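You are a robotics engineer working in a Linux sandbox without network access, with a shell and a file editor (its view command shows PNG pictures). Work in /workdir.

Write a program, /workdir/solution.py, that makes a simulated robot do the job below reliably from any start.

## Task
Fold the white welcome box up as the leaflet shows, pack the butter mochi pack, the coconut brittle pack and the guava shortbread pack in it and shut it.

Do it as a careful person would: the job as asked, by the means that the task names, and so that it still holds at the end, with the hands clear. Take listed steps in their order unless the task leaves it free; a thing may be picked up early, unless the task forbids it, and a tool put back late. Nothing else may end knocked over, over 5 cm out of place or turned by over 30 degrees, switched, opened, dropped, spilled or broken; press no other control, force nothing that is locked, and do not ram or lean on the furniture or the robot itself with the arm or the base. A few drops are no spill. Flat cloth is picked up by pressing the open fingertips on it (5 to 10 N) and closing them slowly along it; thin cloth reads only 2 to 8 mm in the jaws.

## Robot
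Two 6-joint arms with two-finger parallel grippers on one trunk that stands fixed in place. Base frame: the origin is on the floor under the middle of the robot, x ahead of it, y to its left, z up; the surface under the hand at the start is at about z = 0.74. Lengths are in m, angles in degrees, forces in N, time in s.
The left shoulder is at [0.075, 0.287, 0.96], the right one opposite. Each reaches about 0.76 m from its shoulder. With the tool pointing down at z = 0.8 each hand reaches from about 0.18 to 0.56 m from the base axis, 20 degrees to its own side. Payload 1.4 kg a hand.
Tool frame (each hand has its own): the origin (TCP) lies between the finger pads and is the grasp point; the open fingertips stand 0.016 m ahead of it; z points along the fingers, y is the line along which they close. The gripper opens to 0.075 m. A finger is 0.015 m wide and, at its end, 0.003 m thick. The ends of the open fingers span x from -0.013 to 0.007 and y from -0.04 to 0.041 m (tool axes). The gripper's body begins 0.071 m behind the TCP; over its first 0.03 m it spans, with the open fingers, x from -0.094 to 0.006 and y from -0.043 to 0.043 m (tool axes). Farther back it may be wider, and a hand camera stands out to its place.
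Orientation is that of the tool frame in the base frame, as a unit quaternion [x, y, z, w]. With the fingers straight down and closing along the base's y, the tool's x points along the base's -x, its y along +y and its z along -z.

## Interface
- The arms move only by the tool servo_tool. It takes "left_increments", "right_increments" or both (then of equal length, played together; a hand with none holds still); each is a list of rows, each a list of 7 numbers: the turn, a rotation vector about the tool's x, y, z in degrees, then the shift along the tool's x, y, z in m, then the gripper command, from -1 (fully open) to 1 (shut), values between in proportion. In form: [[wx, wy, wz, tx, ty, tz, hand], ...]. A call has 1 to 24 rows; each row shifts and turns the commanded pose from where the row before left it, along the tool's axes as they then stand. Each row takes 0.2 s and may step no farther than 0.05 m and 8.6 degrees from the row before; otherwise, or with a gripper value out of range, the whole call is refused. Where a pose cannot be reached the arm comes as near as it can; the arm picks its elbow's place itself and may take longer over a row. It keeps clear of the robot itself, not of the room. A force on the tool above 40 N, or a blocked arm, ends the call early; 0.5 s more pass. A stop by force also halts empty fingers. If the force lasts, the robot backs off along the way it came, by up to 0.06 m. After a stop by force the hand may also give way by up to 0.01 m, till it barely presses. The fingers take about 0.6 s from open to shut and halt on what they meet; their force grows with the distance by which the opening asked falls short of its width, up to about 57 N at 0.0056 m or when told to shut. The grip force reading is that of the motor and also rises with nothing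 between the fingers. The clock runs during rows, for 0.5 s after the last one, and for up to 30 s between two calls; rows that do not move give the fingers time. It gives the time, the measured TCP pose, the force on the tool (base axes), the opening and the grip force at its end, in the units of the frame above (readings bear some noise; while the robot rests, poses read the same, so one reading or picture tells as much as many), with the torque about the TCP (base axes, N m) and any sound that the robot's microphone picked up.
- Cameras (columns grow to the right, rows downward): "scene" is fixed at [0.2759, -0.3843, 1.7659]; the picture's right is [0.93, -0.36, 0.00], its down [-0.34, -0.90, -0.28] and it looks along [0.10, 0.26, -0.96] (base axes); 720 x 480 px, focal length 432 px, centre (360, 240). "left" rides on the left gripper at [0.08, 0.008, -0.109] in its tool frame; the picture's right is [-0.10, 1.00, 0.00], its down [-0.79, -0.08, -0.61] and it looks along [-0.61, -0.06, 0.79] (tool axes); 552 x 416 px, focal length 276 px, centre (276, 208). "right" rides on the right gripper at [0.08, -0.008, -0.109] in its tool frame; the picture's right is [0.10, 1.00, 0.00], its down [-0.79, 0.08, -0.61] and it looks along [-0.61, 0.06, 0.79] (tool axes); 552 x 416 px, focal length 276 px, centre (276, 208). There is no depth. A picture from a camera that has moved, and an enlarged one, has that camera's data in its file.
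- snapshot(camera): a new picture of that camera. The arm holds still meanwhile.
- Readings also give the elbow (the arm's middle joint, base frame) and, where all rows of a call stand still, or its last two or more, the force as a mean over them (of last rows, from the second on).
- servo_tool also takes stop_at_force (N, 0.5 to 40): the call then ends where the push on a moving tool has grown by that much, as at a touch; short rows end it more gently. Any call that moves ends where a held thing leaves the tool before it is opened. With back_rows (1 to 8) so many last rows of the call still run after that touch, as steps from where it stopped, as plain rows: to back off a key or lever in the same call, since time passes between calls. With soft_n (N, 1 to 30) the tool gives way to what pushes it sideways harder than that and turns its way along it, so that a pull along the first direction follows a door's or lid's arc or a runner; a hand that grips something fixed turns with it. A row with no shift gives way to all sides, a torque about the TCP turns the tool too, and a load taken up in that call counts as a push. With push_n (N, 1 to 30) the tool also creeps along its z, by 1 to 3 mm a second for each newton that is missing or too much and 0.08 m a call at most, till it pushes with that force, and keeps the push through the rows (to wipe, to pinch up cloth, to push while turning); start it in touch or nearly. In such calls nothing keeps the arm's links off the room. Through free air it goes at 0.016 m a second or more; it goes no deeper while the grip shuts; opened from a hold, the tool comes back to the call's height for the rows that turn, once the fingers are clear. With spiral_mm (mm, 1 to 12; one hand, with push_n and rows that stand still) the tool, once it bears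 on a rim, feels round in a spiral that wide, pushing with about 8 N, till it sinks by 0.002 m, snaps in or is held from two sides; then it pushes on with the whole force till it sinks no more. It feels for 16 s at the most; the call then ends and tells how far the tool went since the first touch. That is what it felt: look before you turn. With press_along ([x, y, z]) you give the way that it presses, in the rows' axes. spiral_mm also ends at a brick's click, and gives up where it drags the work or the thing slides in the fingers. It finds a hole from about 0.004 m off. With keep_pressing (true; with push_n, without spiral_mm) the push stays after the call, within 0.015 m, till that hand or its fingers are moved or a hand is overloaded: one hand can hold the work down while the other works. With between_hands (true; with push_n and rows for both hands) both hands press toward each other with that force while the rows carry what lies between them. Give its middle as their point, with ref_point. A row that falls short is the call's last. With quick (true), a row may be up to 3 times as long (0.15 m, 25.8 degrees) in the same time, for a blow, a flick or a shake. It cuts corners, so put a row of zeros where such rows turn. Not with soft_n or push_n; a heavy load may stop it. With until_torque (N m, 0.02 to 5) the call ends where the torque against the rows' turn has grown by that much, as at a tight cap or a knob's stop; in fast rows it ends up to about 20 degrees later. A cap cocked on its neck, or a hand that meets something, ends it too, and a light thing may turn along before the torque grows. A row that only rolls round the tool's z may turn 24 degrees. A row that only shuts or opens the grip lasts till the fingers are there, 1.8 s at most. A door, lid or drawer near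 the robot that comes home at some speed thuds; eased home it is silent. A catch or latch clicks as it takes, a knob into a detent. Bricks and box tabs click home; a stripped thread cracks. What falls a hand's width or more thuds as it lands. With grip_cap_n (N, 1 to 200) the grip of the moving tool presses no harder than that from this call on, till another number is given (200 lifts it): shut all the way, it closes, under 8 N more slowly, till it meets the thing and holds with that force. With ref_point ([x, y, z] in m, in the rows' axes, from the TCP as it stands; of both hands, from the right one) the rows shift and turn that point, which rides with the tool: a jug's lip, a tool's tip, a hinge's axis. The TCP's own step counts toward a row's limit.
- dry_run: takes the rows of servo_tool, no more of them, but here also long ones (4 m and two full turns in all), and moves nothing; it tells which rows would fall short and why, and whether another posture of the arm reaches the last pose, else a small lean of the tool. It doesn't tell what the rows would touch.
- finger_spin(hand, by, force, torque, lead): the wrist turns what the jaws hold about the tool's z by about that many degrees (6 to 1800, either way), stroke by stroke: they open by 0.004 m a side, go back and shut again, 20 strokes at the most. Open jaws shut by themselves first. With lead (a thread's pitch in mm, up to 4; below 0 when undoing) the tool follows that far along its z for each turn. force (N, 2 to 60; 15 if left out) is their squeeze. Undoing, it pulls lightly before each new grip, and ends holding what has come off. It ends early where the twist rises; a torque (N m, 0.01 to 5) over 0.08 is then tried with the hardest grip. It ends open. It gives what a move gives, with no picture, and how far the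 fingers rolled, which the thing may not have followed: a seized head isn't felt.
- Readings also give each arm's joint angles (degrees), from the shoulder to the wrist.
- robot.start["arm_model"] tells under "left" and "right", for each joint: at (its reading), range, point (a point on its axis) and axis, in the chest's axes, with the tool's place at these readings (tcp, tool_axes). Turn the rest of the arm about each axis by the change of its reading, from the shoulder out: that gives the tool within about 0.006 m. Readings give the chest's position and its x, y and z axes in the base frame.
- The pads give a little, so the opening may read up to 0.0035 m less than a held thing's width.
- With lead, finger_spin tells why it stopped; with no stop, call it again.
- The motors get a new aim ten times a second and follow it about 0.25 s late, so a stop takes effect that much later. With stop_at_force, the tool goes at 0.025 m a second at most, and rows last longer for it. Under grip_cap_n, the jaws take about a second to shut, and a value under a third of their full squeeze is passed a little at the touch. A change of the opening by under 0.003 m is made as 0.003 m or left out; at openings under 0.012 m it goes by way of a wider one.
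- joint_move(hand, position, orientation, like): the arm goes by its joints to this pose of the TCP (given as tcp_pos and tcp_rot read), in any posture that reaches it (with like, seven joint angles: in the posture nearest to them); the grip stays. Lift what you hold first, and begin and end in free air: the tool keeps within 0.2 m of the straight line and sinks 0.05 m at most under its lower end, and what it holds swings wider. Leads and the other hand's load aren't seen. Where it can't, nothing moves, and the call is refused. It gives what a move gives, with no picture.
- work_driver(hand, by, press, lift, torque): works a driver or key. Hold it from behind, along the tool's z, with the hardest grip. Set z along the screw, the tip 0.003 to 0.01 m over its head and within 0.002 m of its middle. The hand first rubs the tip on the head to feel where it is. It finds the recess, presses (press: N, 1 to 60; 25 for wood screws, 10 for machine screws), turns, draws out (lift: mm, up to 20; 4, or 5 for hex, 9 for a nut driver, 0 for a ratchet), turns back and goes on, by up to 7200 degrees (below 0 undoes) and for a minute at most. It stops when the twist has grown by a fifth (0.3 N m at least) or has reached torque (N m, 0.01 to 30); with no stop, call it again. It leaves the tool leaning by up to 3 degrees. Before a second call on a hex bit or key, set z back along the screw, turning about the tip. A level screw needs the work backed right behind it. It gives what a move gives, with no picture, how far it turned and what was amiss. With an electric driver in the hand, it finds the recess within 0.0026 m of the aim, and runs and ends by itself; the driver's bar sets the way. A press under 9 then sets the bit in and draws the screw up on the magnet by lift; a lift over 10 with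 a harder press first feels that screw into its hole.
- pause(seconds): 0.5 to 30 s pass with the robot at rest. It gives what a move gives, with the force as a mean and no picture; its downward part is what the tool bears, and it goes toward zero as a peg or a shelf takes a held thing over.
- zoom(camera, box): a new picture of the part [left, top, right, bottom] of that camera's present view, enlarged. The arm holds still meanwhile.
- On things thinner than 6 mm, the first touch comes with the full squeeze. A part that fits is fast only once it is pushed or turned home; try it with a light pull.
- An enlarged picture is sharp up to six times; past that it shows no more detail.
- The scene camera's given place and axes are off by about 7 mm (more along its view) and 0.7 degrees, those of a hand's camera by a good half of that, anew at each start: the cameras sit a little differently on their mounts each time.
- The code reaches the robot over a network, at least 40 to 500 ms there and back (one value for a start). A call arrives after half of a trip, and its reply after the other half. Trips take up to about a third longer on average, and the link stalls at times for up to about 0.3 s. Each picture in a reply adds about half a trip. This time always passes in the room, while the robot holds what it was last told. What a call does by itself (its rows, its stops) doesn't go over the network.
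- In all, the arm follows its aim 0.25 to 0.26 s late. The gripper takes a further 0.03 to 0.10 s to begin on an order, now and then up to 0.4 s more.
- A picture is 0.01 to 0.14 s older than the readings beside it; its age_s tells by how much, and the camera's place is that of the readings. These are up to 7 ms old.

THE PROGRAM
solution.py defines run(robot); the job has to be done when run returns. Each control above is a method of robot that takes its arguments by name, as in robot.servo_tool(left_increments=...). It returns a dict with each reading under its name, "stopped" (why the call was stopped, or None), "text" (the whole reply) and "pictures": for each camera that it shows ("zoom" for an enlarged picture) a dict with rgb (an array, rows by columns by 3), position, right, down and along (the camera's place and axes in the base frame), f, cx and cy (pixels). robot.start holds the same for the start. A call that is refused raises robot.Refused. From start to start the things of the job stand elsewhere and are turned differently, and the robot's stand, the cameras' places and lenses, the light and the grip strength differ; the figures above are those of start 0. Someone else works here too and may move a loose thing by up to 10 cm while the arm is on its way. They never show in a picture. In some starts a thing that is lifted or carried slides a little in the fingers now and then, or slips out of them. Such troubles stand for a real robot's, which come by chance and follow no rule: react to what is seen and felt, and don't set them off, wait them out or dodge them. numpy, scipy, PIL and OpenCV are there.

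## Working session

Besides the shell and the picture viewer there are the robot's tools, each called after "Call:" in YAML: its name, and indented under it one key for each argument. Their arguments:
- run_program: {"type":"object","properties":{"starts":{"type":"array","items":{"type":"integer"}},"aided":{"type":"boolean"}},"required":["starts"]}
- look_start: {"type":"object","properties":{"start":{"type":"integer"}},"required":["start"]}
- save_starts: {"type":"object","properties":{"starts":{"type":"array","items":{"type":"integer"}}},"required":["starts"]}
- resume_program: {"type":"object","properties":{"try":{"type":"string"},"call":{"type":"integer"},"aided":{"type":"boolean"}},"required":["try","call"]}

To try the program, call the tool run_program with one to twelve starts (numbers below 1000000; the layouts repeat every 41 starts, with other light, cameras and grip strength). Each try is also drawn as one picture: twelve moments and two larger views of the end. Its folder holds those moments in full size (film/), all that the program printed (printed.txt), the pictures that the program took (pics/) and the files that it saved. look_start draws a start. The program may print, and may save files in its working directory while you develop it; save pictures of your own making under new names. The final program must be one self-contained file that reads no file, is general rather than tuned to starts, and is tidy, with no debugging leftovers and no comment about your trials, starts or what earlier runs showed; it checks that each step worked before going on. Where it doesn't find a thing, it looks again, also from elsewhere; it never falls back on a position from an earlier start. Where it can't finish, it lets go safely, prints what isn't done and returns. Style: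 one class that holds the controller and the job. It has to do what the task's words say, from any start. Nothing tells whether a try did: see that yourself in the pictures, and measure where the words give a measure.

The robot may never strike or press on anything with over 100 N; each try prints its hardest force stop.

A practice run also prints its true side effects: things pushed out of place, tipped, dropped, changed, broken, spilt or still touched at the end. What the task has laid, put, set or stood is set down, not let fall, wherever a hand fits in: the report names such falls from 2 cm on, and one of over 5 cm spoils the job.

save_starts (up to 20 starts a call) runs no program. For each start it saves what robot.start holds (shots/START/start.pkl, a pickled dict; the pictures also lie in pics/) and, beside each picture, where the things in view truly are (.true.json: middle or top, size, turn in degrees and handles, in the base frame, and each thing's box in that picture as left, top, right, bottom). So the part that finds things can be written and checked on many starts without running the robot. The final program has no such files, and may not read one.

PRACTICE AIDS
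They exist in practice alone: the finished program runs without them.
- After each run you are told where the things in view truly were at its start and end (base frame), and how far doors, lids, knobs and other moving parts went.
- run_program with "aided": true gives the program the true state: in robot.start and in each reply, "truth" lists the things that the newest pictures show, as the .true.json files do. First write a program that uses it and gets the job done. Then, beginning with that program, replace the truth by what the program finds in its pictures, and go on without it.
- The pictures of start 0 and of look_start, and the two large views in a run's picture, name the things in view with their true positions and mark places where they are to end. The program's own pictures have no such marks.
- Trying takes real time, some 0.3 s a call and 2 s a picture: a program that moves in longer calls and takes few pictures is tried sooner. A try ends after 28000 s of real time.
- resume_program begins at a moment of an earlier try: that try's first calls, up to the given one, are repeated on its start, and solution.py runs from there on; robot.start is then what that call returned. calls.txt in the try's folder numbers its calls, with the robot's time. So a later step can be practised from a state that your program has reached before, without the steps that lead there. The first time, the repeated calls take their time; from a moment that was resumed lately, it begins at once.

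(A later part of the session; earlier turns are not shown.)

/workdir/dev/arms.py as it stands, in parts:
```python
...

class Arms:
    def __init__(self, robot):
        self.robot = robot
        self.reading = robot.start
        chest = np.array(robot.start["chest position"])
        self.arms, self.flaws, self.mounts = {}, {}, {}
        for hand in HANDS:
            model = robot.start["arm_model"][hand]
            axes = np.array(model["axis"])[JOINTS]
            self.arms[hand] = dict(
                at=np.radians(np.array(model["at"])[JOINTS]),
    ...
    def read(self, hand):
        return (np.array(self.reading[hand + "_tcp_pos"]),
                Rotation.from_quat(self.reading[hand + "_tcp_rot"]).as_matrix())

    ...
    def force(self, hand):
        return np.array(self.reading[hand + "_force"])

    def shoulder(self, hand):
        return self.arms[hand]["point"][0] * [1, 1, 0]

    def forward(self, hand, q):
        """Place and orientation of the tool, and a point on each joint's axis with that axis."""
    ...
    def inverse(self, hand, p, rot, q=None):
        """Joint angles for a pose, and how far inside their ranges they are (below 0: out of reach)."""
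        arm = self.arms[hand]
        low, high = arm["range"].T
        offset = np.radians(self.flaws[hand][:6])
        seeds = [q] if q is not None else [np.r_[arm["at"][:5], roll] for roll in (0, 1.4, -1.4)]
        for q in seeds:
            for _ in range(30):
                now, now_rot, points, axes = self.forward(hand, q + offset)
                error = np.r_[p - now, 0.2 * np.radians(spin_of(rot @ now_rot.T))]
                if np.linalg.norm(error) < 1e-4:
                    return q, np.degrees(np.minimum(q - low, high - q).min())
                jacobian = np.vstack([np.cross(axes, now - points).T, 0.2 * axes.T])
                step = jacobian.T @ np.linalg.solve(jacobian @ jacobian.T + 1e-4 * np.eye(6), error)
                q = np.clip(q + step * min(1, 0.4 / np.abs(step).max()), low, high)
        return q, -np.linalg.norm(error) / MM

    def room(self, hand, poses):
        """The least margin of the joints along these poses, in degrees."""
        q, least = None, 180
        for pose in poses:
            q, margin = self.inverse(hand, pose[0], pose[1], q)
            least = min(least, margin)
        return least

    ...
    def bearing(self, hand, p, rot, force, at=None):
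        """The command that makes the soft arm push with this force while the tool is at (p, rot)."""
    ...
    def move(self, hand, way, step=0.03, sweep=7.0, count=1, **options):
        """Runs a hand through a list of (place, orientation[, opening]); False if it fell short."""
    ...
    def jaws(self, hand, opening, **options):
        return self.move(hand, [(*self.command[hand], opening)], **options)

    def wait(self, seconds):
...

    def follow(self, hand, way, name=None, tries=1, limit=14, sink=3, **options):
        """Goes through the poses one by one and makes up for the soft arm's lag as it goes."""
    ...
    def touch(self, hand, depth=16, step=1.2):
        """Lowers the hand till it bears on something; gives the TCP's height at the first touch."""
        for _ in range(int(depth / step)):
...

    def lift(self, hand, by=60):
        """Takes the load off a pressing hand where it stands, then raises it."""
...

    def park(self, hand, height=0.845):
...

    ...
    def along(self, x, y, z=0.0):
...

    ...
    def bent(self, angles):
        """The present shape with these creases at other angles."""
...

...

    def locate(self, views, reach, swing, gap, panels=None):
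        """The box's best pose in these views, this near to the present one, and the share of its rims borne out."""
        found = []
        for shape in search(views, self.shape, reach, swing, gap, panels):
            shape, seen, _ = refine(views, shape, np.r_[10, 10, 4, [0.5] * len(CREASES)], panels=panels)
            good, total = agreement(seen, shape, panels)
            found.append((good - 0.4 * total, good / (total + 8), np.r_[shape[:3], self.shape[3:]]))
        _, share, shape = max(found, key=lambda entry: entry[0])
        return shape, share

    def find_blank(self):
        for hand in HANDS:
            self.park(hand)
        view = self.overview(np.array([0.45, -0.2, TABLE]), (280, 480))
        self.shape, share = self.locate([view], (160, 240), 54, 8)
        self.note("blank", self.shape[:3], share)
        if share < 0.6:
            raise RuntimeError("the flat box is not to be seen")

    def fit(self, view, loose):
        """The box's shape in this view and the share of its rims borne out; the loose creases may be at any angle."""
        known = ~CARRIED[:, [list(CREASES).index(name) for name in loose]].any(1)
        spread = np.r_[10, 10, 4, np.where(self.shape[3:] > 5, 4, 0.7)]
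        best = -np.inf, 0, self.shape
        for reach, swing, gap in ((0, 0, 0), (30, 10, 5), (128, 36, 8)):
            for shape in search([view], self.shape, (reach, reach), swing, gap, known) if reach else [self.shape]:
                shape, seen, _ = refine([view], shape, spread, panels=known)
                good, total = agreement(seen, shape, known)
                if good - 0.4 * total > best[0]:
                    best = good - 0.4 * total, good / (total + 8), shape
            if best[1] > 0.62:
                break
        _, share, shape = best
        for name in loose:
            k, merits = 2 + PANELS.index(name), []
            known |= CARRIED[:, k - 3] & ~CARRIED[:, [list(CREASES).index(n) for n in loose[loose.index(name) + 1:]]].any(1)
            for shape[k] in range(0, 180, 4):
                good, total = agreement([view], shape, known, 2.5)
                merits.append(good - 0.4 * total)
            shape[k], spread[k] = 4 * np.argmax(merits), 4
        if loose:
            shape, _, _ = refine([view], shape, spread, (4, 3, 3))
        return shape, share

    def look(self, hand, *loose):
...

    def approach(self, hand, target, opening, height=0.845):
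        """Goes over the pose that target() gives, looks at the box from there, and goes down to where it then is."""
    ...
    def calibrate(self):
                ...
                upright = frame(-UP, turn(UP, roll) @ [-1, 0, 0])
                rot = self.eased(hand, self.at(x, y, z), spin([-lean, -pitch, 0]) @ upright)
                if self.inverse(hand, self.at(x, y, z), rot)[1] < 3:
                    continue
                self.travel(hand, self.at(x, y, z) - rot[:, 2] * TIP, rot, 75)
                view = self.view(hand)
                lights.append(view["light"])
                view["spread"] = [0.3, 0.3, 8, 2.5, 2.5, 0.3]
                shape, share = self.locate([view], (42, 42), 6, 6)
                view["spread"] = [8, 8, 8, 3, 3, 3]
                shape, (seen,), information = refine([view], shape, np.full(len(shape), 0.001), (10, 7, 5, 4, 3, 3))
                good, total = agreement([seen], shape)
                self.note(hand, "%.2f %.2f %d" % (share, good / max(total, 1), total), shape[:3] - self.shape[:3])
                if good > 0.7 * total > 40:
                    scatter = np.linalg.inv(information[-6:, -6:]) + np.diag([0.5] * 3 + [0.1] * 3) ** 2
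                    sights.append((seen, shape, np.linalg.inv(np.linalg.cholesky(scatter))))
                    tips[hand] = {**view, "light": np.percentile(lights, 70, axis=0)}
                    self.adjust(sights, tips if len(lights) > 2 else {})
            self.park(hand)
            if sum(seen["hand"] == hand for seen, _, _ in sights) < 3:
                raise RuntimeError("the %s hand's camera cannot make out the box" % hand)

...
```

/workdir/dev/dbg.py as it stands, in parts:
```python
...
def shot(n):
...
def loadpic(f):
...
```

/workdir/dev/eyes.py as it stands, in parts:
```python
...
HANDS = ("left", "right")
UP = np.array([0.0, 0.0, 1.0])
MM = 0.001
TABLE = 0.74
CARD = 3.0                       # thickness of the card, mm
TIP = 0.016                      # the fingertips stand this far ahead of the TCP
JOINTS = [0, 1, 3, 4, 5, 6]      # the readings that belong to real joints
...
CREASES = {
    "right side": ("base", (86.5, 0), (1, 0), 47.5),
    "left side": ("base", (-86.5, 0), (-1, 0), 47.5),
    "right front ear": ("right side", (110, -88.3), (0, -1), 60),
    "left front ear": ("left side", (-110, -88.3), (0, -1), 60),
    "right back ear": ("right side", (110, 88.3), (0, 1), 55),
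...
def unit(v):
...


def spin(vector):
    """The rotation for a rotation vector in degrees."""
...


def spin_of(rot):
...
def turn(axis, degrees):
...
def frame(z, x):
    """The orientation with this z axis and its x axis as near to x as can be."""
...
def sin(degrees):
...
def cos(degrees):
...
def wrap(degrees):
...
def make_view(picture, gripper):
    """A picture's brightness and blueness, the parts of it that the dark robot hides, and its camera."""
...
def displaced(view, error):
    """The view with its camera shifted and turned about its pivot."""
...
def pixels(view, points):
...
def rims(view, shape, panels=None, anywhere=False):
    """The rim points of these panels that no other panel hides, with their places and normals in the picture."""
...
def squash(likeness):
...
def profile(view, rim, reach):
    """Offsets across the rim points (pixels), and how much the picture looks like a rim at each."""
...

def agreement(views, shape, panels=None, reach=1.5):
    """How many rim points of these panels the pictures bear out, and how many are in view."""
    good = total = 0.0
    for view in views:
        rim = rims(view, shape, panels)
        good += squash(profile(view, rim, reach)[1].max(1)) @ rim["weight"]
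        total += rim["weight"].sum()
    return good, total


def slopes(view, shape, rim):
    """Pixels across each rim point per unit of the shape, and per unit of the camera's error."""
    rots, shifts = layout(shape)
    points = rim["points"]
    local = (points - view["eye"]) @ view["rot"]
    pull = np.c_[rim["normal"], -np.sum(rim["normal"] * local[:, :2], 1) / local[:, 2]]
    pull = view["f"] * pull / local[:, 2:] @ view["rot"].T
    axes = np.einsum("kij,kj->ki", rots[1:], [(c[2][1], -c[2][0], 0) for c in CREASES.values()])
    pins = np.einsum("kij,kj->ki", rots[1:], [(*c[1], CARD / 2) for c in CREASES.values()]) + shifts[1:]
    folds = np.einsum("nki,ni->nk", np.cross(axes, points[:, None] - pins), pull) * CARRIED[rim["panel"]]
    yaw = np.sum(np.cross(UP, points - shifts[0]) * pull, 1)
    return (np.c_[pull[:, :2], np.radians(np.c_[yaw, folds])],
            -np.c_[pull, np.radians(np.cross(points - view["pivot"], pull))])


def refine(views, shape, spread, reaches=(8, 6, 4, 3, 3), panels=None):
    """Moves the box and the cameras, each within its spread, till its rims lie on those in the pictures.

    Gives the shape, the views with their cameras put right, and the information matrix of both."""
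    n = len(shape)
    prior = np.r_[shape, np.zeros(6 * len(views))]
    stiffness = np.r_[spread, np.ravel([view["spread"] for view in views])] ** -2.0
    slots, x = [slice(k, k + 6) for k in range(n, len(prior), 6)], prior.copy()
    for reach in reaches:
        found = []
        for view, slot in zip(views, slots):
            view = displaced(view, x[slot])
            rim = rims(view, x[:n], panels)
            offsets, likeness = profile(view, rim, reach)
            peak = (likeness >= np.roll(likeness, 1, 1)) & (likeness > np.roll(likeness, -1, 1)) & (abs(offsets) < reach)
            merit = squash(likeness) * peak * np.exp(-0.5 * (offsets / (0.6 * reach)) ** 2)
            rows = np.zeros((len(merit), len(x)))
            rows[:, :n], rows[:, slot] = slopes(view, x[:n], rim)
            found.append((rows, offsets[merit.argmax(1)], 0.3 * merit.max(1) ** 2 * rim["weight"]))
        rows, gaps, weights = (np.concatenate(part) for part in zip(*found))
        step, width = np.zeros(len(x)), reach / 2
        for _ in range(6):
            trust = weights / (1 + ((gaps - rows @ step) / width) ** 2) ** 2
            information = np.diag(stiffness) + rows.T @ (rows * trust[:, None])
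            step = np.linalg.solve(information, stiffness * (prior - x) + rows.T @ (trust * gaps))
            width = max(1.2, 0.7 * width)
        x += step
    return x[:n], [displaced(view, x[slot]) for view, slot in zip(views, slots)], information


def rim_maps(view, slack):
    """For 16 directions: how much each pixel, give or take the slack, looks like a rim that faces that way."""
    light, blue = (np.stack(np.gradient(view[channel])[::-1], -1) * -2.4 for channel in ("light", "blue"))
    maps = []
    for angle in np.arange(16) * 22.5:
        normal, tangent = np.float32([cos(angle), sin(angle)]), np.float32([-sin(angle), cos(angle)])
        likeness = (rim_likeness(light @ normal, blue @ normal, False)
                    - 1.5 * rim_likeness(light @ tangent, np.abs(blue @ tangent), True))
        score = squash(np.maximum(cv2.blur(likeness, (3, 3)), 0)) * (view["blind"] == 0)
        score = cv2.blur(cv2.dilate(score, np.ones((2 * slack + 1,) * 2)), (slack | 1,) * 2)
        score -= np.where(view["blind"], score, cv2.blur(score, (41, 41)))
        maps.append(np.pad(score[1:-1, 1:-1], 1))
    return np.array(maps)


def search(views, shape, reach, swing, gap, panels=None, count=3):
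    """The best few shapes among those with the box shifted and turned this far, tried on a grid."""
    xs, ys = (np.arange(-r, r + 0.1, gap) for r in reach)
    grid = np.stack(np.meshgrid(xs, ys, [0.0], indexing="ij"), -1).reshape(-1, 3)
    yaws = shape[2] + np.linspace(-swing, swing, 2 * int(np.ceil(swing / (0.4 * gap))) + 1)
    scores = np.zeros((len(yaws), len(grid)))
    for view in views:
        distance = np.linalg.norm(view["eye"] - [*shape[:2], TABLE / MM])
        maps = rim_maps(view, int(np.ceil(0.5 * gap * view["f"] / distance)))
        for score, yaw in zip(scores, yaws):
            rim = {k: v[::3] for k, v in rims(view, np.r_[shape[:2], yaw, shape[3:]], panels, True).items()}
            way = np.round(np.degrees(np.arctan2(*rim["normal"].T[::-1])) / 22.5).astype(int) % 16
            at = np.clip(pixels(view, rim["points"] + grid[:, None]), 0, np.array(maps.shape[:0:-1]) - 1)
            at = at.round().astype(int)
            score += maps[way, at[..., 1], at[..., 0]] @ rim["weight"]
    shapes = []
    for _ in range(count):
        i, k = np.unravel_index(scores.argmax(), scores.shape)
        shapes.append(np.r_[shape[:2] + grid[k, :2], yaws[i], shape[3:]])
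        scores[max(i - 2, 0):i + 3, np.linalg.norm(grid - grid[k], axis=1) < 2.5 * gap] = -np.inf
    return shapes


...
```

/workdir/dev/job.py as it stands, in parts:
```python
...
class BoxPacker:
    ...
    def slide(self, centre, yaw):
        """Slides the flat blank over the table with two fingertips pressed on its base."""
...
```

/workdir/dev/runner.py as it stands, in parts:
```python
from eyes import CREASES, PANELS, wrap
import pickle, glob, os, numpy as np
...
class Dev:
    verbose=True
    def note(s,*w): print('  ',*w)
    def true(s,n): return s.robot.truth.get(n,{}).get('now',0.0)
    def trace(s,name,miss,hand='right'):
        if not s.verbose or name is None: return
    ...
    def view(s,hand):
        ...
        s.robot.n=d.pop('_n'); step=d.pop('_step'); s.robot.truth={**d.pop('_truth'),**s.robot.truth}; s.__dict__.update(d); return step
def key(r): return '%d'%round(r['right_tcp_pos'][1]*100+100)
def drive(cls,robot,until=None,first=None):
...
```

```bash
cd /workdir; python - <<'EOF'
s=open('/workdir/dev/arms.py').read()
i=s.index("    def locate("); k=s.index("    def find_blank(")
s=s[:i]+'''    def locate(self, view, tries, spread, panels=None, enough=0.62):
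        """The shape that fits a view best, the view put right, and the share of the box's rims that it bears out.

        Each try is a tilt of the camera and a search (reach, swing, gap); they end once the share is enough."""
        best = -np.inf, self.shape, view, 0
        for tilt, *area in tries:
            tilted = displaced(view, np.r_[0, 0, 0, tilt, 0])
            for shape in search(tilted, self.shape, *area, panels) if area else [self.shape]:
                shape, seen, _ = refine(tilted, shape, spread, panels=panels)
                good, total = agreement(seen, shape, panels)
                if good - 0.4 * total > best[0]:
                    best = good - 0.4 * total, shape, seen, good / (total + 8)
            if best[3] > enough:
                break
        return best[1:]

'''+s[k:]
s=s.replace("""self.shape, share = self.locate([view], (160, 240), 54, 8)""","""self.shape, _, share = self.locate(view, [(LEVEL, (160, 240), 54, 8)], FLAT)""")
i=s.index("        best = -np.inf, 0, self.shape"); k=s.index("        for name in loose:")
s=s[:i]+"""        shape, view, share = self.locate(view, [(LEVEL,), (LEVEL, 30, 10, 5), (LEVEL, 128, 36, 8)], spread, known)
        shape = shape.copy()
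"""+s[k:]
s=s.replace("agreement([view], shape, known, 2.5)","agreement(view, shape, known, 2.5)").replace("refine([view], shape, spread, (4, 3, 3))","refine(view, shape, spread, (4, 3, 3))")
i=s.index("""                shape, share = self.locate([view], (42, 42), 6, 6)"""); k=s.index("                    scatter = ")
s=s[:i]+"""                tilts = [LEVEL] + [(3 * cos(a), 3 * sin(a)) for a in range(0, 360, 60)]
                shape, seen, _ = self.locate(view, [(tilt, 54, 9, 6) for tilt in tilts], FLAT, enough=0.8)
                shape, seen, information = refine({**seen, "spread": [8, 8, 8, 3, 3, 3]}, shape, FLAT * 1e-4)
                good, total = agreement(seen, shape)
                self.note(hand, "%.2f %.2f %d" % (0, good / max(total, 1), total), shape[:3] - self.shape[:3])
                if good > 0.8 * total > 50:
"""+s[k:]
s=s.replace("\n\nclass Arms:","""LEVEL = (0, 0)
FLAT = np.r_[10, 10, 4, [0.01] * len(CREASES)]


class Arms:""")
open('/workdir/dev/arms.py','w').write(s)

s=open('/workdir/dev/eyes.py').read()
i=s.index("def agreement("); k=s.index("def slopes(")
s=s[:i]+'''def agreement(view, shape, panels=None, reach=1.5):
    """How many rim points of these panels the picture bears out, and how many are in view."""
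    rim = rims(view, shape, panels)
    return squash(profile(view, rim, reach)[1].max(1)) @ rim["weight"], rim["weight"].sum()


'''+s[k:]
i=s.index("def refine("); k=s.index("def rim_maps(")
s=s[:i]+'''def refine(view, shape, spread, reaches=(8, 6, 4, 3, 3), panels=None):
    """Moves the box and the camera, each within its spread, till the rims lie on those in the picture.

    Gives the shape, the view with its camera put right, and the information matrix of both."""
    prior, stiffness = np.r_[shape, np.zeros(6)], np.r_[spread, view["spread"]] ** -2.0
    x = prior.copy()
    for reach in reaches:
        seen = displaced(view, x[-6:])
        rim = rims(seen, x[:-6], panels)
        offsets, likeness = profile(seen, rim, reach)
        peak = (likeness >= np.roll(likeness, 1, 1)) & (likeness > np.roll(likeness, -1, 1)) & (abs(offsets) < reach)
        merit = squash(likeness) * peak * np.exp(-0.5 * (offsets / (0.6 * reach)) ** 2)
        rows, gaps = slopes(seen, x[:-6], rim), offsets[merit.argmax(1)]
        step, width = np.zeros(len(x)), reach / 2
        for _ in range(6):
            trust = 0.3 * merit.max(1) ** 2 * rim["weight"] / (1 + ((gaps - rows @ step) / width) ** 2) ** 2
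            information = np.diag(stiffness) + rows.T @ (rows * trust[:, None])
            step = np.linalg.solve(information, stiffness * (prior - x) + rows.T @ (trust * gaps))
            width = max(1.2, 0.7 * width)
        x += step
    return x[:-6], displaced(view, x[-6:]), information


'''+s[k:]
s=s.replace('''    return (np.c_[pull[:, :2], np.radians(np.c_[yaw, folds])],
            -np.c_[pull, np.radians(np.cross(points - view["pivot"], pull))])''','''    return np.c_[pull[:, :2], np.radians(np.c_[yaw, folds]), -pull, np.radians(np.cross(pull, points - view["pivot"]))]''')
i=s.index("def search("); k=s.index("    shapes = []")
s=s[:i]+'''def search(view, shape, reach, swing, gap, panels=None, count=3):
    """The best few shapes among those with the box shifted and turned this far, tried on a grid."""
    xs, ys = (np.arange(-r, r + 0.1, gap) for r in np.broadcast_to(reach, 2))
    grid = np.stack(np.meshgrid(xs, ys, [0.0], indexing="ij"), -1).reshape(-1, 3)
    yaws = shape[2] + np.linspace(-swing, swing, 2 * int(np.ceil(swing / (0.4 * gap))) + 1)
    scores = np.zeros((len(yaws), len(grid)))
    maps = rim_maps(view, int(np.ceil(0.5 * gap * view["f"] / np.linalg.norm(view["eye"] - [*shape[:2], TABLE / MM]))))
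    for score, yaw in zip(scores, yaws):
        rim = {key: value[::3] for key, value in rims(view, np.r_[shape[:2], yaw, shape[3:]], panels, True).items()}
        way = np.round(np.degrees(np.arctan2(*rim["normal"].T[::-1])) / 22.5).astype(int) % 16
        at = np.clip(pixels(view, rim["points"] + grid[:, None]), 0, np.array(maps.shape[:0:-1]) - 1).round().astype(int)
        score += maps[way, at[..., 1], at[..., 0]] @ rim["weight"]
'''+s[k:]
open('/workdir/dev/eyes.py','w').write(s)
EOF
cat > dev/box.py <<'EOF'
from arms import *


def finger_points():
    """Points on the two shut fingers, in the tool's axes, from the middle of their tips."""
    back = np.arange(0, 0.07, 0.002)
    return np.array([(x, side * (0.003 + 0.21 * b), -b) for b in back
                     for x in (0.007, -0.008 - 0.7 * b) for side in (-1, 1)])


class Box(Arms):
    narrow = dict(inset=6, gap=6, squeeze=14, load=26, bias=-0.5, top=32, sweep=4.5, dwell=4)

    def pinch(self, name, over=174, dwell=4, offset=0.0):
        """Pins a panel's parent with one finger and works the panel up with the other."""
        hand, K = "right", self.narrow
        _, point, outward, depth = CREASES[name]
        angle = self.angle(name)
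        flat = angle < 9
        spare = 75 - depth * max(cos(angle), 0)
        inset = K["inset"] if flat else min(spare - 6, depth + 8)
        opening = min(75, depth + inset + K["gap"]) if flat else 75
        level = K["bias"] - np.degrees(CARD / opening) if flat else 0
        steepest = 32 if self.along(*outward)[0] < -0.7 else 44

        def pose(lean, width, pitch, side, up=0.0):
            inward = -self.along(*outward)
            axis = np.cross(UP, inward)
            rot = turn(axis, lean) @ turn(inward, pitch) @ frame(-UP, side * axis)
            middle = (self.at(*point, CARD + up) + (inward * inset + side * axis * offset) * MM
                      - turn(axis, lean) @ inward * width / 2 * MM)
            return middle - rot @ [0.007 if side * pitch < 0 else -0.008 if pitch else 0, 0, TIP], rot

        def ease(grip):
            ends = pose(level, opening, *grip, 15), pose(K["top"] if flat else steepest, depth, *grip)
            return min(self.room(hand, ends), 4) - abs(grip[0]) / 20 + 0.01 * self.room(hand, ends[:1])

        grip = max(((pitch, side) for pitch in ((0, 8, -8) if flat else (0, 12, -12, 24, -24)) for side in (1, -1)), key=ease)
        self.approach(hand, lambda: pose(level, opening, *grip, 6), opening)
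        self.follow(hand, [pose(level, opening, *grip, 4)], tries=3)
        up = (self.touch(hand) - pose(level, opening, *grip)[0][2]) / MM
        self.note(name, grip, "ease %.1f up %.1f" % (ease(grip), up), (self.pose(hand)[0] - pose(level, opening, *grip)[0]) / MM)
        load = K["load"]

        def pressed(lean, width, command=None):
            p, rot = pose(lean, width, *grip, up)
            push = -load * (0.2 * self.along(*outward) * (lean > level + 1) + UP)
            pivot = self.at(*point, CARD) - self.along(*outward) * inset * MM
            return (*self.bearing(hand, p, rot, push, pivot), width if command is None else command)

        def press(lean, width, command=None, **options):
            nonlocal up
            self.move(hand, [pressed(lean, width, command)], **options)
            up = np.clip(up - 0.15 * (load - self.force(hand)[2]), -8, 8)
            self.trace(name, lean)

        press(level, opening, grip_cap_n=200)
        press(level, opening)
        if angle < 30:
            for _ in range(6):
                before = self.width(hand)
                press(level, before - 2, before - 10, count=2, grip_cap_n=K["squeeze"])
                if before - self.width(hand) < 1:
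                    break
            edge = depth * sin(angle)
            pinned = self.width(hand) - depth * cos(angle)
            leans = np.linspace(level, K["top"] if flat else steepest, 9)[1:]
            widths = pinned * cos(leans - level) + np.sqrt(depth ** 2 - (edge + pinned * sin(leans - level)) ** 2)
            way = [pressed(lean, width, width - 8) for lean, width in zip(leans, widths)]
            if K["sweep"]:
                self.move(hand, way, sweep=K["sweep"])
                self.trace(name, leans[-1])
            else:
                for lean, width in zip(leans, widths):
                    press(lean, width, width - 8)
            lean = leans[-1]
            self.note("expect %.0f" % widths[-1])
        if flat:
            self.wait(K["dwell"])
        else:
            tips = [(0.66 * depth * cos(a) + inset, 0.66 * depth * sin(a) - CARD) for a in np.linspace(22, over, 9)]
            path = [(np.clip(np.degrees(np.arctan2(z, x)), 0, steepest), x) for x, z in tips]
            path = [(lean, x / cos(lean)) for lean, x in path]
            if angle < 30:
                path = [(steepest, width) for width in np.linspace(self.width(hand), path[-1][1], 7)[1:]]
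            for lean, width in path:
                press(lean, width, count=2, grip_cap_n=30)
            self.wait(dwell)
        self.trace(name, 99)
        for width in np.linspace(self.width(hand), 75, 4)[1:]:
            press(lean, width, grip_cap_n=200, count=2)
        self.lift(hand, 70)
        self.look(hand, name)
        print()

    def carry(self, centre, yaw, within=8):
        """Moves the box over the table by the side wall that faces the robot."""
        hand = "right"

        def poses(side):
            way, twist = np.r_[centre - self.shape[:2] * MM, 0], wrap(yaw - self.shape[2])
            p, middle = self.at(88.5, 0, 18) + UP * TIP, self.at(0, 0)
            return [(middle + way * s + turn(UP, twist * s) @ (p - middle),
                     turn(UP, twist * s) @ frame(-UP, self.along(0, side))) for s in np.linspace(0, 1, 6)]

        for _ in range(3):
            if np.linalg.norm(centre / MM - self.shape[:2]) < within and abs(wrap(yaw - self.shape[2])) < within / 2:
                return
            side = max((1, -1), key=lambda side: self.room(hand, poses(side)))
            self.approach(hand, lambda: (poses(side)[0][0] + self.along(1, 0) * 4 * MM, poses(side)[0][1]), 45)
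            self.move(hand, [(*poses(side)[0], 0)], count=6, grip_cap_n=25)
            if self.width(hand) > 1:
                self.move(hand, poses(side), step=0.012, sweep=4)
                self.shape[:3] = *centre / MM, yaw
            self.jaws(hand, 30, count=2, grip_cap_n=200)
            self.lift(hand, 80)
            self.look(hand, "right side")
EOF
cat > solution.py <<'EOF'
import sys; sys.path.insert(0,'/workdir/dev')
from box import *; from runner import *
class J(Dev,Box):
    def near(s):
        for _ in range(5):
            s.pinch('right side')
            if s.angle('right side')>82: break
    def far(s):
        s.carry(np.array([0.40,s.shape[1]*MM]),180)
        for _ in range(5):
            s.pinch('left side')
            if s.angle('left side')>82: break
    def steps(s): return [s.find_blank,s.calibrate,s.near,s.far]
def run(robot):
    j=drive(J,robot)
EOF
python - <<'EOF'
import sys; sys.path.insert(0,'/workdir/dev')
from box import *
from dbg import *
class R: pass
r=R(); r.start=shot(0)[0]; j=Box(r)
v=make_view(loadpic('/workdir/runs/078_start0/pics/004_zoom.png'),False); v.update(pivot=v['eye'],spread=[.1,.1,8,.01,.01,.01])
sh,_,share=j.locate(v,[(LEVEL,(160,240),54,8)],FLAT); print(sh,share)
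EOF
sed -i 's/        if w\[0\] in HANDS.*//' dev/runner.py; python - <<'EOF'
s=open('/workdir/dev/runner.py').read()
s=s.replace("    def note(s,*w): print('  ',*w)","    def note(s,*w):\n        if w[0] in HANDS: print(w[1][5:9],end=' ')\n        else: print('  ',*w,end='; ')")
open('/workdir/dev/runner.py','w').write(s)
EOF
```

```text
[ 510.3 -219.2  170.5   -0.     0.     0.    -0.    -0.     0.    -0.    -0.    -0.     0.     0.    -0.     0.     0. ] 0.8215902678877469
```

Call:
resume_program:
  try: "078_start5"
  call: 39
  aided: true

```text
start 5: the program crashed; ended at 98 s after 0 calls; force stops 0; side effects: none; picture: runs/079_start5/film.png
truly, at the start (base frame, m): white welcome box middle [0.519, -0.19, 0.741], turned 170.0 degrees; butter mochi pack middle [0.431, 0.134, 0.751], turned 91.0 degrees; white welcome box inside top [0.519, -0.191, 0.743], turned 170.0 degrees; coconut brittle pack middle [0.577, 0.183, 0.749], turned -99.0 degrees; guava shortbread pack middle [0.583, 0.083, 0.75], turned -98.0 degrees; white welcome box right side middle [0.41, -0.171, 0.741], turned to 0.0 degrees (shut 90.0, open 0.0); white welcome box right front ear middle [0.43, -0.056, 0.741], turned to -0.0 degrees (shut 90.0, open 0.0); white welcome box inner wall middle [0.547, -0.022, 0.741], turned to 0.0 degrees (shut 90.0, open 0.0); white welcome box right back ear middle [0.391, -0.285, 0.741], turned to 0.0 degrees (shut 90.0, open 0.0); white welcome box wall top middle [0.543, -0.049, 0.741], turned to -0.0 degrees (shut 90.0, open 0.0); white welcome box front wall middle [0.538, -0.076, 0.741], turned to -0.0 degrees (shut 90.0, open 0.0); white welcome box back wall middle [0.5, -0.304, 0.741], turned to -0.0 degrees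 (shut 90.0, open 0.0); white welcome box right lid wing middle [0.382, -0.399, 0.741], turned to 0.0 degrees (shut 90.0, open 0.0); white welcome box left front ear middle [0.648, -0.092, 0.741], turned to -0.0 degrees (shut 90.0, open 0.0)
truly, at the end (base frame, m): white welcome box middle [0.519, -0.19, 0.741], turned 170.0 degrees; butter mochi pack middle [0.431, 0.134, 0.751], turned 91.0 degrees; white welcome box inside top [0.519, -0.191, 0.743], turned 170.0 degrees; coconut brittle pack middle [0.577, 0.183, 0.749], turned -99.0 degrees; guava shortbread pack middle [0.583, 0.083, 0.75], turned -98.0 degrees; white welcome box right lid wing middle [0.382, -0.399, 0.741], turned to 0.0 degrees (shut 90.0, open 0.0); white welcome box right back ear middle [0.391, -0.285, 0.741], turned to 0.0 degrees (shut 90.0, open 0.0); white welcome box lid middle [0.482, -0.413, 0.741], turned to 0.0 degrees (shut 90.0, open 0.0); white welcome box lid flap middle [0.464, -0.517, 0.741], turned to 0.0 degrees (shut 90.0, open 0.0); white welcome box back wall middle [0.5, -0.304, 0.741], turned to -0.0 degrees (shut 90.0, open 0.0); white welcome box right side middle [0.41, -0.171, 0.741], turned to 0.0 degrees (shut 90.0, open 0.0); white welcome box left lid wing middle [0.58, -0.433, 0.741], turned to 0.0 degrees (shut 90.0, open 0.0); white welcome box left back ear middle [0.609, -0.322, 0.741], turned to 0.0 degrees (shut 90.0, open 0.0); red syrup bottle middle [0.61, -0.615, 0.803], turned -94.0 degrees
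truly, parts that move: white welcome box right side turns from 90 (shut) to 0 (open) degrees: 0 at the start, 0 to 0 on the way, 0 at the end; white welcome box right front ear turns from 90 (shut) to 0 (open) degrees: -0 at the start, -0 to -0 on the way, -0 at the end; white welcome box inner wall turns from 90 (shut) to 0 (open) degrees: 0 at the start, 0 to 0 on the way, 0 at the end; white welcome box right back ear turns from 90 (shut) to 0 (open) degrees: 0 at the start, 0 to 0 on the way, 0 at the end; white welcome box wall top turns from 90 (shut) to 0 (open) degrees: -0 at the start, -0 to -0 on the way, -0 at the end; white welcome box front wall turns from 90 (shut) to 0 (open) degrees: -0 at the start, -0 to -0 on the way, -0 at the end; white welcome box back wall turns from 90 (shut) to 0 (open) degrees: -0 at the start, -0 to -0 on the way, -0 at the end; white welcome box right lid wing turns from 90 (shut) to 0 (open) degrees: 0 at the start, 0 to 0 on the way, 0 at the end
Traceback (most recent call last):
  File "solution.py", line 15, in run
    j=drive(J,robot)
  File "/workdir/dev/runner.py", line 75, in drive
    j=cls.__new__(cls); j.robot=p; k=j.load(); names=[f.__name__ for f in j.steps()]
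                                     ~~~~~~^^
  File "/workdir/dev/runner.py", line 69, in load
    st=s.robot.start; d=pickle.load(open('/workdir/ckpt/t%.1f_%s.pkl'%(st['t'],key(st)),'rb'))
                                    ~~~~^^^^^^^^^^^^^^^^^^^^^^^^^^^^^^^^^^^^^^^^^^^^^^^^^^^^^
FileNotFoundError: [Errno 2] No such file or directory: '/workdir/ckpt/t97.6_58.pkl'
```

```bash
cd /workdir; ls -t ckpt | head -12 | tr '\n' ' '; tail -4 runs/078_start5/calls.txt | cut -c1-150
```

```text
t120.3_58.pkl t102.0_58.pkl t97.6_59.pkl t11.4_58.pkl t10.1_58.pkl t9.9_58.pkl t10.6_58.pkl t92.2_58.pkl t86.4_58.pkl t8.7_58.pkl t8.8_58.pkl t1724.9_75.pkl 36 88.4 s snapshot
37 95.0 s servo_tool
38 96.6 s servo_tool
39 97.6 s pause
```

```bash
cd /workdir; rm ckpt/t1[0-9][0-9][0-9]*; python - <<'EOF'
s=open('/workdir/dev/runner.py').read()
s=s.replace("""st=s.robot.start; d=pickle.load(open('/workdir/ckpt/t%.1f_%s.pkl'%(st['t'],key(st)),'rb'))""",
"""st=s.robot.start; ds=[pickle.load(open(f,'rb')) for f in sorted(glob.glob('/workdir/ckpt/t*.pkl'),key=os.path.getmtime)[::-1] if abs(float(f.split('/t')[-1].split('_')[0])-st['t'])<0.35]
        d=min(ds,key=lambda d:round(sum(np.abs(np.subtract(d['reading'][k],st[k])).sum() for k in ('right_tcp_pos','left_tcp_pos','chest position')),3))""")
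s=s.replace("def key(r): return '%d'%round(r['right_tcp_pos'][1]*100+100)","def key(r): return '%d'%np.random.default_rng().integers(1e6)")
open('/workdir/dev/runner.py','w').write(s)
EOF
```

```text
(no output)
```

Call:
resume_program:
  try: "078_start5"
  call: 39
  aided: true

```text
start 5: the program crashed; ended at 118 s after 11 calls; force stops 0; side effects: none; picture: runs/080_start5/film.png
truly, at the start (base frame, m): white welcome box middle [0.519, -0.19, 0.741], turned 170.0 degrees; butter mochi pack middle [0.431, 0.134, 0.751], turned 91.0 degrees; white welcome box inside top [0.519, -0.191, 0.743], turned 170.0 degrees; coconut brittle pack middle [0.577, 0.183, 0.749], turned -99.0 degrees; guava shortbread pack middle [0.583, 0.083, 0.75], turned -98.0 degrees; white welcome box right side middle [0.41, -0.171, 0.741], turned to 0.0 degrees (shut 90.0, open 0.0); white welcome box right front ear middle [0.43, -0.056, 0.741], turned to -0.0 degrees (shut 90.0, open 0.0); white welcome box inner wall middle [0.547, -0.022, 0.741], turned to 0.0 degrees (shut 90.0, open 0.0); white welcome box right back ear middle [0.391, -0.285, 0.741], turned to 0.0 degrees (shut 90.0, open 0.0); white welcome box wall top middle [0.543, -0.049, 0.741], turned to -0.0 degrees (shut 90.0, open 0.0); white welcome box front wall middle [0.538, -0.076, 0.741], turned to -0.0 degrees (shut 90.0, open 0.0); white welcome box back wall middle [0.5, -0.304, 0.741], turned to -0.0 degrees (shut 90.0, open 0.0); white welcome box right lid wing middle [0.382, -0.399, 0.741], turned to 0.0 degrees (shut 90.0, open 0.0); white welcome box left front ear middle [0.648, -0.092, 0.741], turned to -0.0 degrees (shut 90.0, open 0.0)
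truly, at the end (base frame, m): white welcome box middle [0.519, -0.19, 0.741], turned 170.0 degrees; butter mochi pack middle [0.431, 0.134, 0.751], turned 91.0 degrees; white welcome box inside top [0.519, -0.191, 0.743], turned 170.0 degrees; coconut brittle pack middle [0.577, 0.183, 0.749], turned -99.0 degrees; guava shortbread pack middle [0.583, 0.083, 0.75], turned -98.0 degrees; white welcome box right side middle [0.41, -0.171, 0.741], turned to 0.0 degrees (shut 90.0, open 0.0); white welcome box right front ear middle [0.43, -0.056, 0.741], turned to -0.0 degrees (shut 90.0, open 0.0); white welcome box right back ear middle [0.391, -0.285, 0.741], turned to 0.0 degrees (shut 90.0, open 0.0); white welcome box front wall middle [0.538, -0.076, 0.741], turned to -0.0 degrees (shut 90.0, open 0.0); white welcome box back wall middle [0.5, -0.304, 0.741], turned to -0.0 degrees (shut 90.0, open 0.0); white welcome box wall top middle [0.543, -0.049, 0.741], turned to -0.0 degrees (shut 90.0, open 0.0); white welcome box inner wall middle [0.547, -0.022, 0.741], turned to 0.0 degrees (shut 90.0, open 0.0); white welcome box left side middle [0.628, -0.208, 0.741], turned to 0.0 degrees (shut 90.0, open 0.0); white welcome box right lid wing middle [0.382, -0.399, 0.741], turned to 0.0 degrees (shut 90.0, open 0.0); white welcome box left front ear middle [0.648, -0.092, 0.741], turned to -0.0 degrees (shut 90.0, open 0.0); white welcome box left back ear middle [0.609, -0.322, 0.741], turned to 0.0 degrees (shut 90.0, open 0.0)
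truly, parts that move: white welcome box right side turns from 90 (shut) to 0 (open) degrees: 0 at the start, 0 to 0 on the way, 0 at the end; white welcome box right front ear turns from 90 (shut) to 0 (open) degrees: -0 at the start, -0 to -0 on the way, -0 at the end; white welcome box inner wall turns from 90 (shut) to 0 (open) degrees: 0 at the start, 0 to 0 on the way, 0 at the end; white welcome box right back ear turns from 90 (shut) to 0 (open) degrees: 0 at the start, 0 to 0 on the way, 0 at the end; white welcome box wall top turns from 90 (shut) to 0 (open) degrees: -0 at the start, -0 to -0 on the way, -0 at the end; white welcome box front wall turns from 90 (shut) to 0 (open) degrees: -0 at the start, -0 to -0 on the way, -0 at the end; white welcome box back wall turns from 90 (shut) to 0 (open) degrees: -0 at the start, -0 to -0 on the way, -0 at the end; white welcome box right lid wing turns from 90 (shut) to 0 (open) degrees: 0 at the start, 0 to 0 on the way, 0 at the end
  Lr 0.85 (-5,3,1.2); >>43 right : row 5 (row 5: joint 4, 6 at its end ; short by 0.002 m and 4.0 degrees)
Traceback (most recent call last):
  File "solution.py", line 15, in run
    j=drive(J,robot)
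  File "/workdir/dev/runner.py", line 80, in drive
    try: f()
         ~^^
  File "solution.py", line 6, in near
    s.pinch('right side')
    ~~~~~~~^^^^^^^^^^^^^^
  File "/workdir/dev/box.py", line 42, in pinch
    self.note(name, grip, "ease %.1f up %.1f" % (ease(grip), up), (self.pose(hand)[0] - pose(level, opening, *grip)[0]) / MM)
    ~~~~~~~~~^^^^^^^^^^^^^^^^^^^^^^^^^^^^^^^^^^^^^^^^^^^^^^^^^^^^^^^^^^^^^^^^^^^^^^^^^^^^^^^^^^^^^^^^^^^^^^^^^^^^^^^^^^^^^^^^
  File "/workdir/dev/runner.py", line 25, in note
    if w[0] in HANDS: print(w[1][5:9],end=' ')
               ^^^^^
NameError: name 'HANDS' is not defined
```

```bash
cd /workdir; sed -i 's/^from eyes import CREASES, PANELS, wrap/from eyes import CREASES, PANELS, HANDS, wrap/' dev/runner.py
cat > dev/fake.py <<'EOF'
"""Kinematic stand-in: checks rows and joint limits only."""
from box import *
from dbg import shot
import traceback
class Fake:
    class Refused(Exception): pass
    def __init__(s,n):
        s.start,s.T=shot(n); s.kin=Arms(s); s.r={k:v for k,v in s.start.items() if k!='pictures'}; s.r.update(stopped=None,text='')
        s.kin.reading=s.r; s.kin.flaws={h:np.zeros(18) for h in HANDS}; s.cmd={h:s.kin.read(h) for h in HANDS}; s.n=0; s.rows=0; s.floor=0.7425; s.least=40; s.path=[]
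    def servo_tool(s,**kw):
        s.n+=1; s.r=dict(s.r,text='')
        for h in HANDS:
            rows=kw.get(h+'_increments')
            if not rows: continue
            assert len(rows)<=24; p,rot=s.cmd[h]; q=np.radians(np.array(s.r[h+'_joint angles'])[JOINTS]); s.rows+=len(rows)
            for i,row in enumerate(rows):
                assert np.linalg.norm(row[:3])<=8.6 and np.linalg.norm(row[3:6])<=0.05 and abs(row[6])<=1,row
                p=p+rot@row[3:6]; rot=rot@spin(row[:3]); q,m=s.kin.inverse(h,p,rot,q); s.path.append((h,p,rot,q))
                if m<1.0:
                    print('!!',h,'call',s.n,'row',i,'of',len(rows),'margin %.1f'%m,np.degrees(q).round(),p.round(3),[f.name for f in traceback.extract_stack()[-7:-2]][::-1])
                    if m<-3: s.r['text']=h+' hand out of reach'; p,rot=s.kin.forward(h,q)[:2]; break
            s.cmd[h]=p,rot; ja=np.zeros(7); ja[JOINTS]=np.degrees(q); tip=(p+rot[:,2]*TIP)[2]
            s.r.update({h+'_tcp_pos':p,h+'_tcp_rot':Rotation.from_matrix(rot).as_quat(),h+'_joint angles':ja,h+'_force':[0,0,min(26,max(0,(s.floor-tip)*4000))],h+'_grip_width':max((1-row[6])*0.0375,min(s.least*MM,s.r[h+'_grip_width']))})
        return s.r
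    def pause(s,seconds): return s.r
class Dry:
    def note(s,*w): pass
    def state(s,*w): pass
    def error(s,hand,q,flaws=None): return np.zeros(3),np.eye(3)
    def look(s,hand,*loose,**k):
        for n in loose:
            a=s.angle(n); s.shape=s.bent({n:20 if a<9 else 45 if a<30 else 92})
    def touch(s,hand,**k): return s.pose(hand)[0][2]-4*MM
def dry(cls,n):
    j=type('D',(Dry,cls),{})(Fake(n)); T=j.robot.T['box']; j.shape[:3]=*np.array(T['centre'][:2])/MM,T['yaw']%360
    for h in HANDS: j.park(h)
    return j
EOF
cat > dev/t_dry.py <<'EOF'
from fake import *
import sys
for n in map(int,sys.argv[1:]):
    j=dry(Box,n); print('==',n,j.shape[:3])
    for _ in range(3): j.pinch('right side')
    j.carry(np.array([0.40,j.shape[1]*MM]),180)
    for _ in range(3): j.pinch('left side')
    print(j.robot.n,j.robot.rows)
EOF
cd dev; python t_dry.py 5 6 2 0 | grep -v '^$'; python -c "
from fake import *
print(np.degrees(Fake(5).kin.arms['right']['range']).round(), np.degrees(Fake(5).kin.arms['right']['at']))
for n in range(20):
    T=shot(n)[1]['box']; print(n,T['centre'][:2],T['yaw']%360,end='; ')"
```

```text
== 5 [ 519. -190.  170.]
!! right call 5 row 4 of 23 margin -52.1 [  6.  43. 165. -88.  71. 116.] [ 0.4 -0.2  0.8] ['travel', 'approach', 'pinch', '<module>']
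!! right call 6 row 0 of 24 margin -97.3 [  6.  52. 168. -88.  70. 118.] [ 0.4 -0.2  0.8] ['travel', 'approach', 'pinch', '<module>']
!! right call 7 row 0 of 24 margin -79.4 [  5.  57. 172. -88.  67. 118.] [ 0.3 -0.2  0.8] ['travel', 'approach', 'pinch', '<module>']
!! right call 8 row 0 of 10 margin 0.9 [  6.  45. 169. -71.  69. 117.] [ 0.3 -0.2  0.7] ['follow', 'pinch', '<module>']
116 527
== 6 [ 404. -141.  162.]
112 413
== 2 [ 478. -100.  169.]
112 428
== 0 [ 503. -211.  170.]
114 472
[[-148.  173.]
 [ -88.  118.]
 [   2.  175.]
 [ -88.   88.]
 [   2.  178.]
 [-118.  118.]] [40.   8.6 88.8 82.3 89.6 39.8]
0 [0.503, -0.211] 170.0; 1 [0.462, -0.087] 145.0; 2 [0.478, -0.1] 169.0; 3 [0.464, -0.207] 154.0; 4 [0.424, -0.199] 158.0; 5 [0.519, -0.19] 170.0; 6 [0.404, -0.141] 162.0; 7 [0.433, -0.182] 203.0; 8 [0.493, -0.238] 167.0; 9 [0.467, -0.248] 146.0; 10 [0.466, -0.078] 206.0; 11 [0.452, -0.168] 175.0; 12 [0.466, -0.237] 180.0; 13 [0.414, -0.212] 207.0; 14 [0.492, -0.24] 152.0; 15 [0.379, -0.133] 186.0; 16 [0.419, -0.211] 161.0; 17 [0.413, -0.199] 184.0; 18 [0.485, -0.26] 156.0; 19 [0.424, -0.077] 195.0; 
```

```bash
cd /workdir; python - <<'EOF'
s=open('/workdir/dev/arms.py').read()
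i=s.index("        seeds = [q] if q is not None"); k=s.index("    def room(")
s=s[:i]+'''        if q is None:
            out = p - 0.2 * rot[:, 2] - self.shoulder(hand)
            q = np.r_[np.arctan2(out[1], out[0]), np.radians([30, 100, 60, 90, 0])]
            q[0] *= np.sign(arm["axis"][0, 2])
            _, now_rot, _, axes = self.forward(hand, q)
            twist = now_rot.T @ rot
            q[5] = np.arctan2(twist[1, 0] - twist[0, 1], twist[0, 0] + twist[1, 1]) * (axes[5] @ now_rot[:, 2])
        for _ in range(30):
            now, now_rot, points, axes = self.forward(hand, q + offset)
            error = np.r_[p - now, 0.2 * np.radians(spin_of(rot @ now_rot.T))]
            if np.linalg.norm(error) < 1e-4:
                return q, np.degrees(np.minimum(q - low, high - q).min())
            jacobian = np.vstack([np.cross(axes, now - points).T, 0.2 * axes.T])
            step = jacobian.T @ np.linalg.solve(jacobian @ jacobian.T + 1e-4 * np.eye(6), error)
            q = np.clip(q + step * min(1, 0.4 / np.abs(step).max()), low, high)
        return q, -np.linalg.norm(error) / MM

'''+s[k:]
open('/workdir/dev/arms.py','w').write(s)
s=open('/workdir/dev/box.py').read()
s=s.replace("    def carry(",'''    def slide(self, centre):
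        """Slides the flat blank over the table with two fingertips pressed on its base."""
        hand = "right"
        for _ in range(3):
            if np.linalg.norm(centre - self.shape[:2] * MM) < 18 * MM:
                return
            self.approach(hand, lambda: (self.at(25, 0, 8) + UP * TIP, frame(-UP, self.along(1, 0))), 75)
            self.touch(hand)
            p, rot = self.pose(hand)
            way = np.r_[centre - self.shape[:2] * MM, 0]
            length = np.linalg.norm(way) / MM
            twist = np.clip(wrap(180 - self.shape[2]), -0.3 * length, 0.3 * length)
            self.move(hand, [self.bearing(hand, p, rot, -20 * UP)])
            self.move(hand, [self.bearing(hand, p + way * s, turn(UP, twist * s) @ rot, 12 * unit(way) - 20 * UP)
                             for s in np.linspace(0, 1.1, 7)], count=2)
            self.trace("right side", 0)
            self.shape[:3] += *(self.pose(hand)[0] - p)[:2] / MM, twist / 2
            self.lift(hand, 80)
            self.look(hand)

    def carry(''')
open('/workdir/dev/box.py','w').write(s)
s=open('/workdir/solution.py').read()
s=s.replace("    def near(s):\n","    def near(s):\n        s.slide(np.array([min(0.45,s.shape[0]*MM),s.shape[1]*MM]))\n")
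open('/workdir/solution.py','w').write(s)
s=open('/workdir/dev/t_dry.py').read()
s=s.replace("    for _ in range(3): j.pinch('right side')","    j.slide(np.array([min(0.45,j.shape[0]*MM),j.shape[1]*MM]))\n    for _ in range(3): j.pinch('right side')")
open('/workdir/dev/t_dry.py','w').write(s)
EOF
cd dev; python - <<'EOF'
from fake import *
j=dry(Box,5); rng=np.random.default_rng(0)
for h in HANDS:
    bad=0
    for _ in range(300):
        q=np.radians([rng.uniform(-70,70),rng.uniform(0,70),rng.uniform(60,150),rng.uniform(0,85),rng.uniform(45,135),rng.uniform(-115,115)])
        p,rot=j.forward(h,q+np.radians(j.flaws[h][:6]))[:2]; q2,m=j.inverse(h,p,rot); bad+=np.abs(q2-q).max()>0.05
    print(h,bad,j.arms[h]['axis'][0])
EOF
time python t_dry.py 5 1 2 0 7 9 15 18 | grep -v '^$'
```

```text
left 0 [ 0.  0. -1.]
right 0 [0. 0. 1.]
== 5 [ 519. -190.  170.]
121 495
== 1 [462. -87. 145.]
112 424
== 2 [ 478. -100.  169.]
121 498
== 0 [ 503. -211.  170.]
121 490
== 7 [ 433. -182.  203.]
113 434
== 9 [ 467. -248.  146.]
112 415
== 15 [ 379. -133.  186.]
113 417
== 18 [ 485. -260.  156.]
127 515
real	0m7.266s
user	0m7.325s
sys	0m0.116s
```

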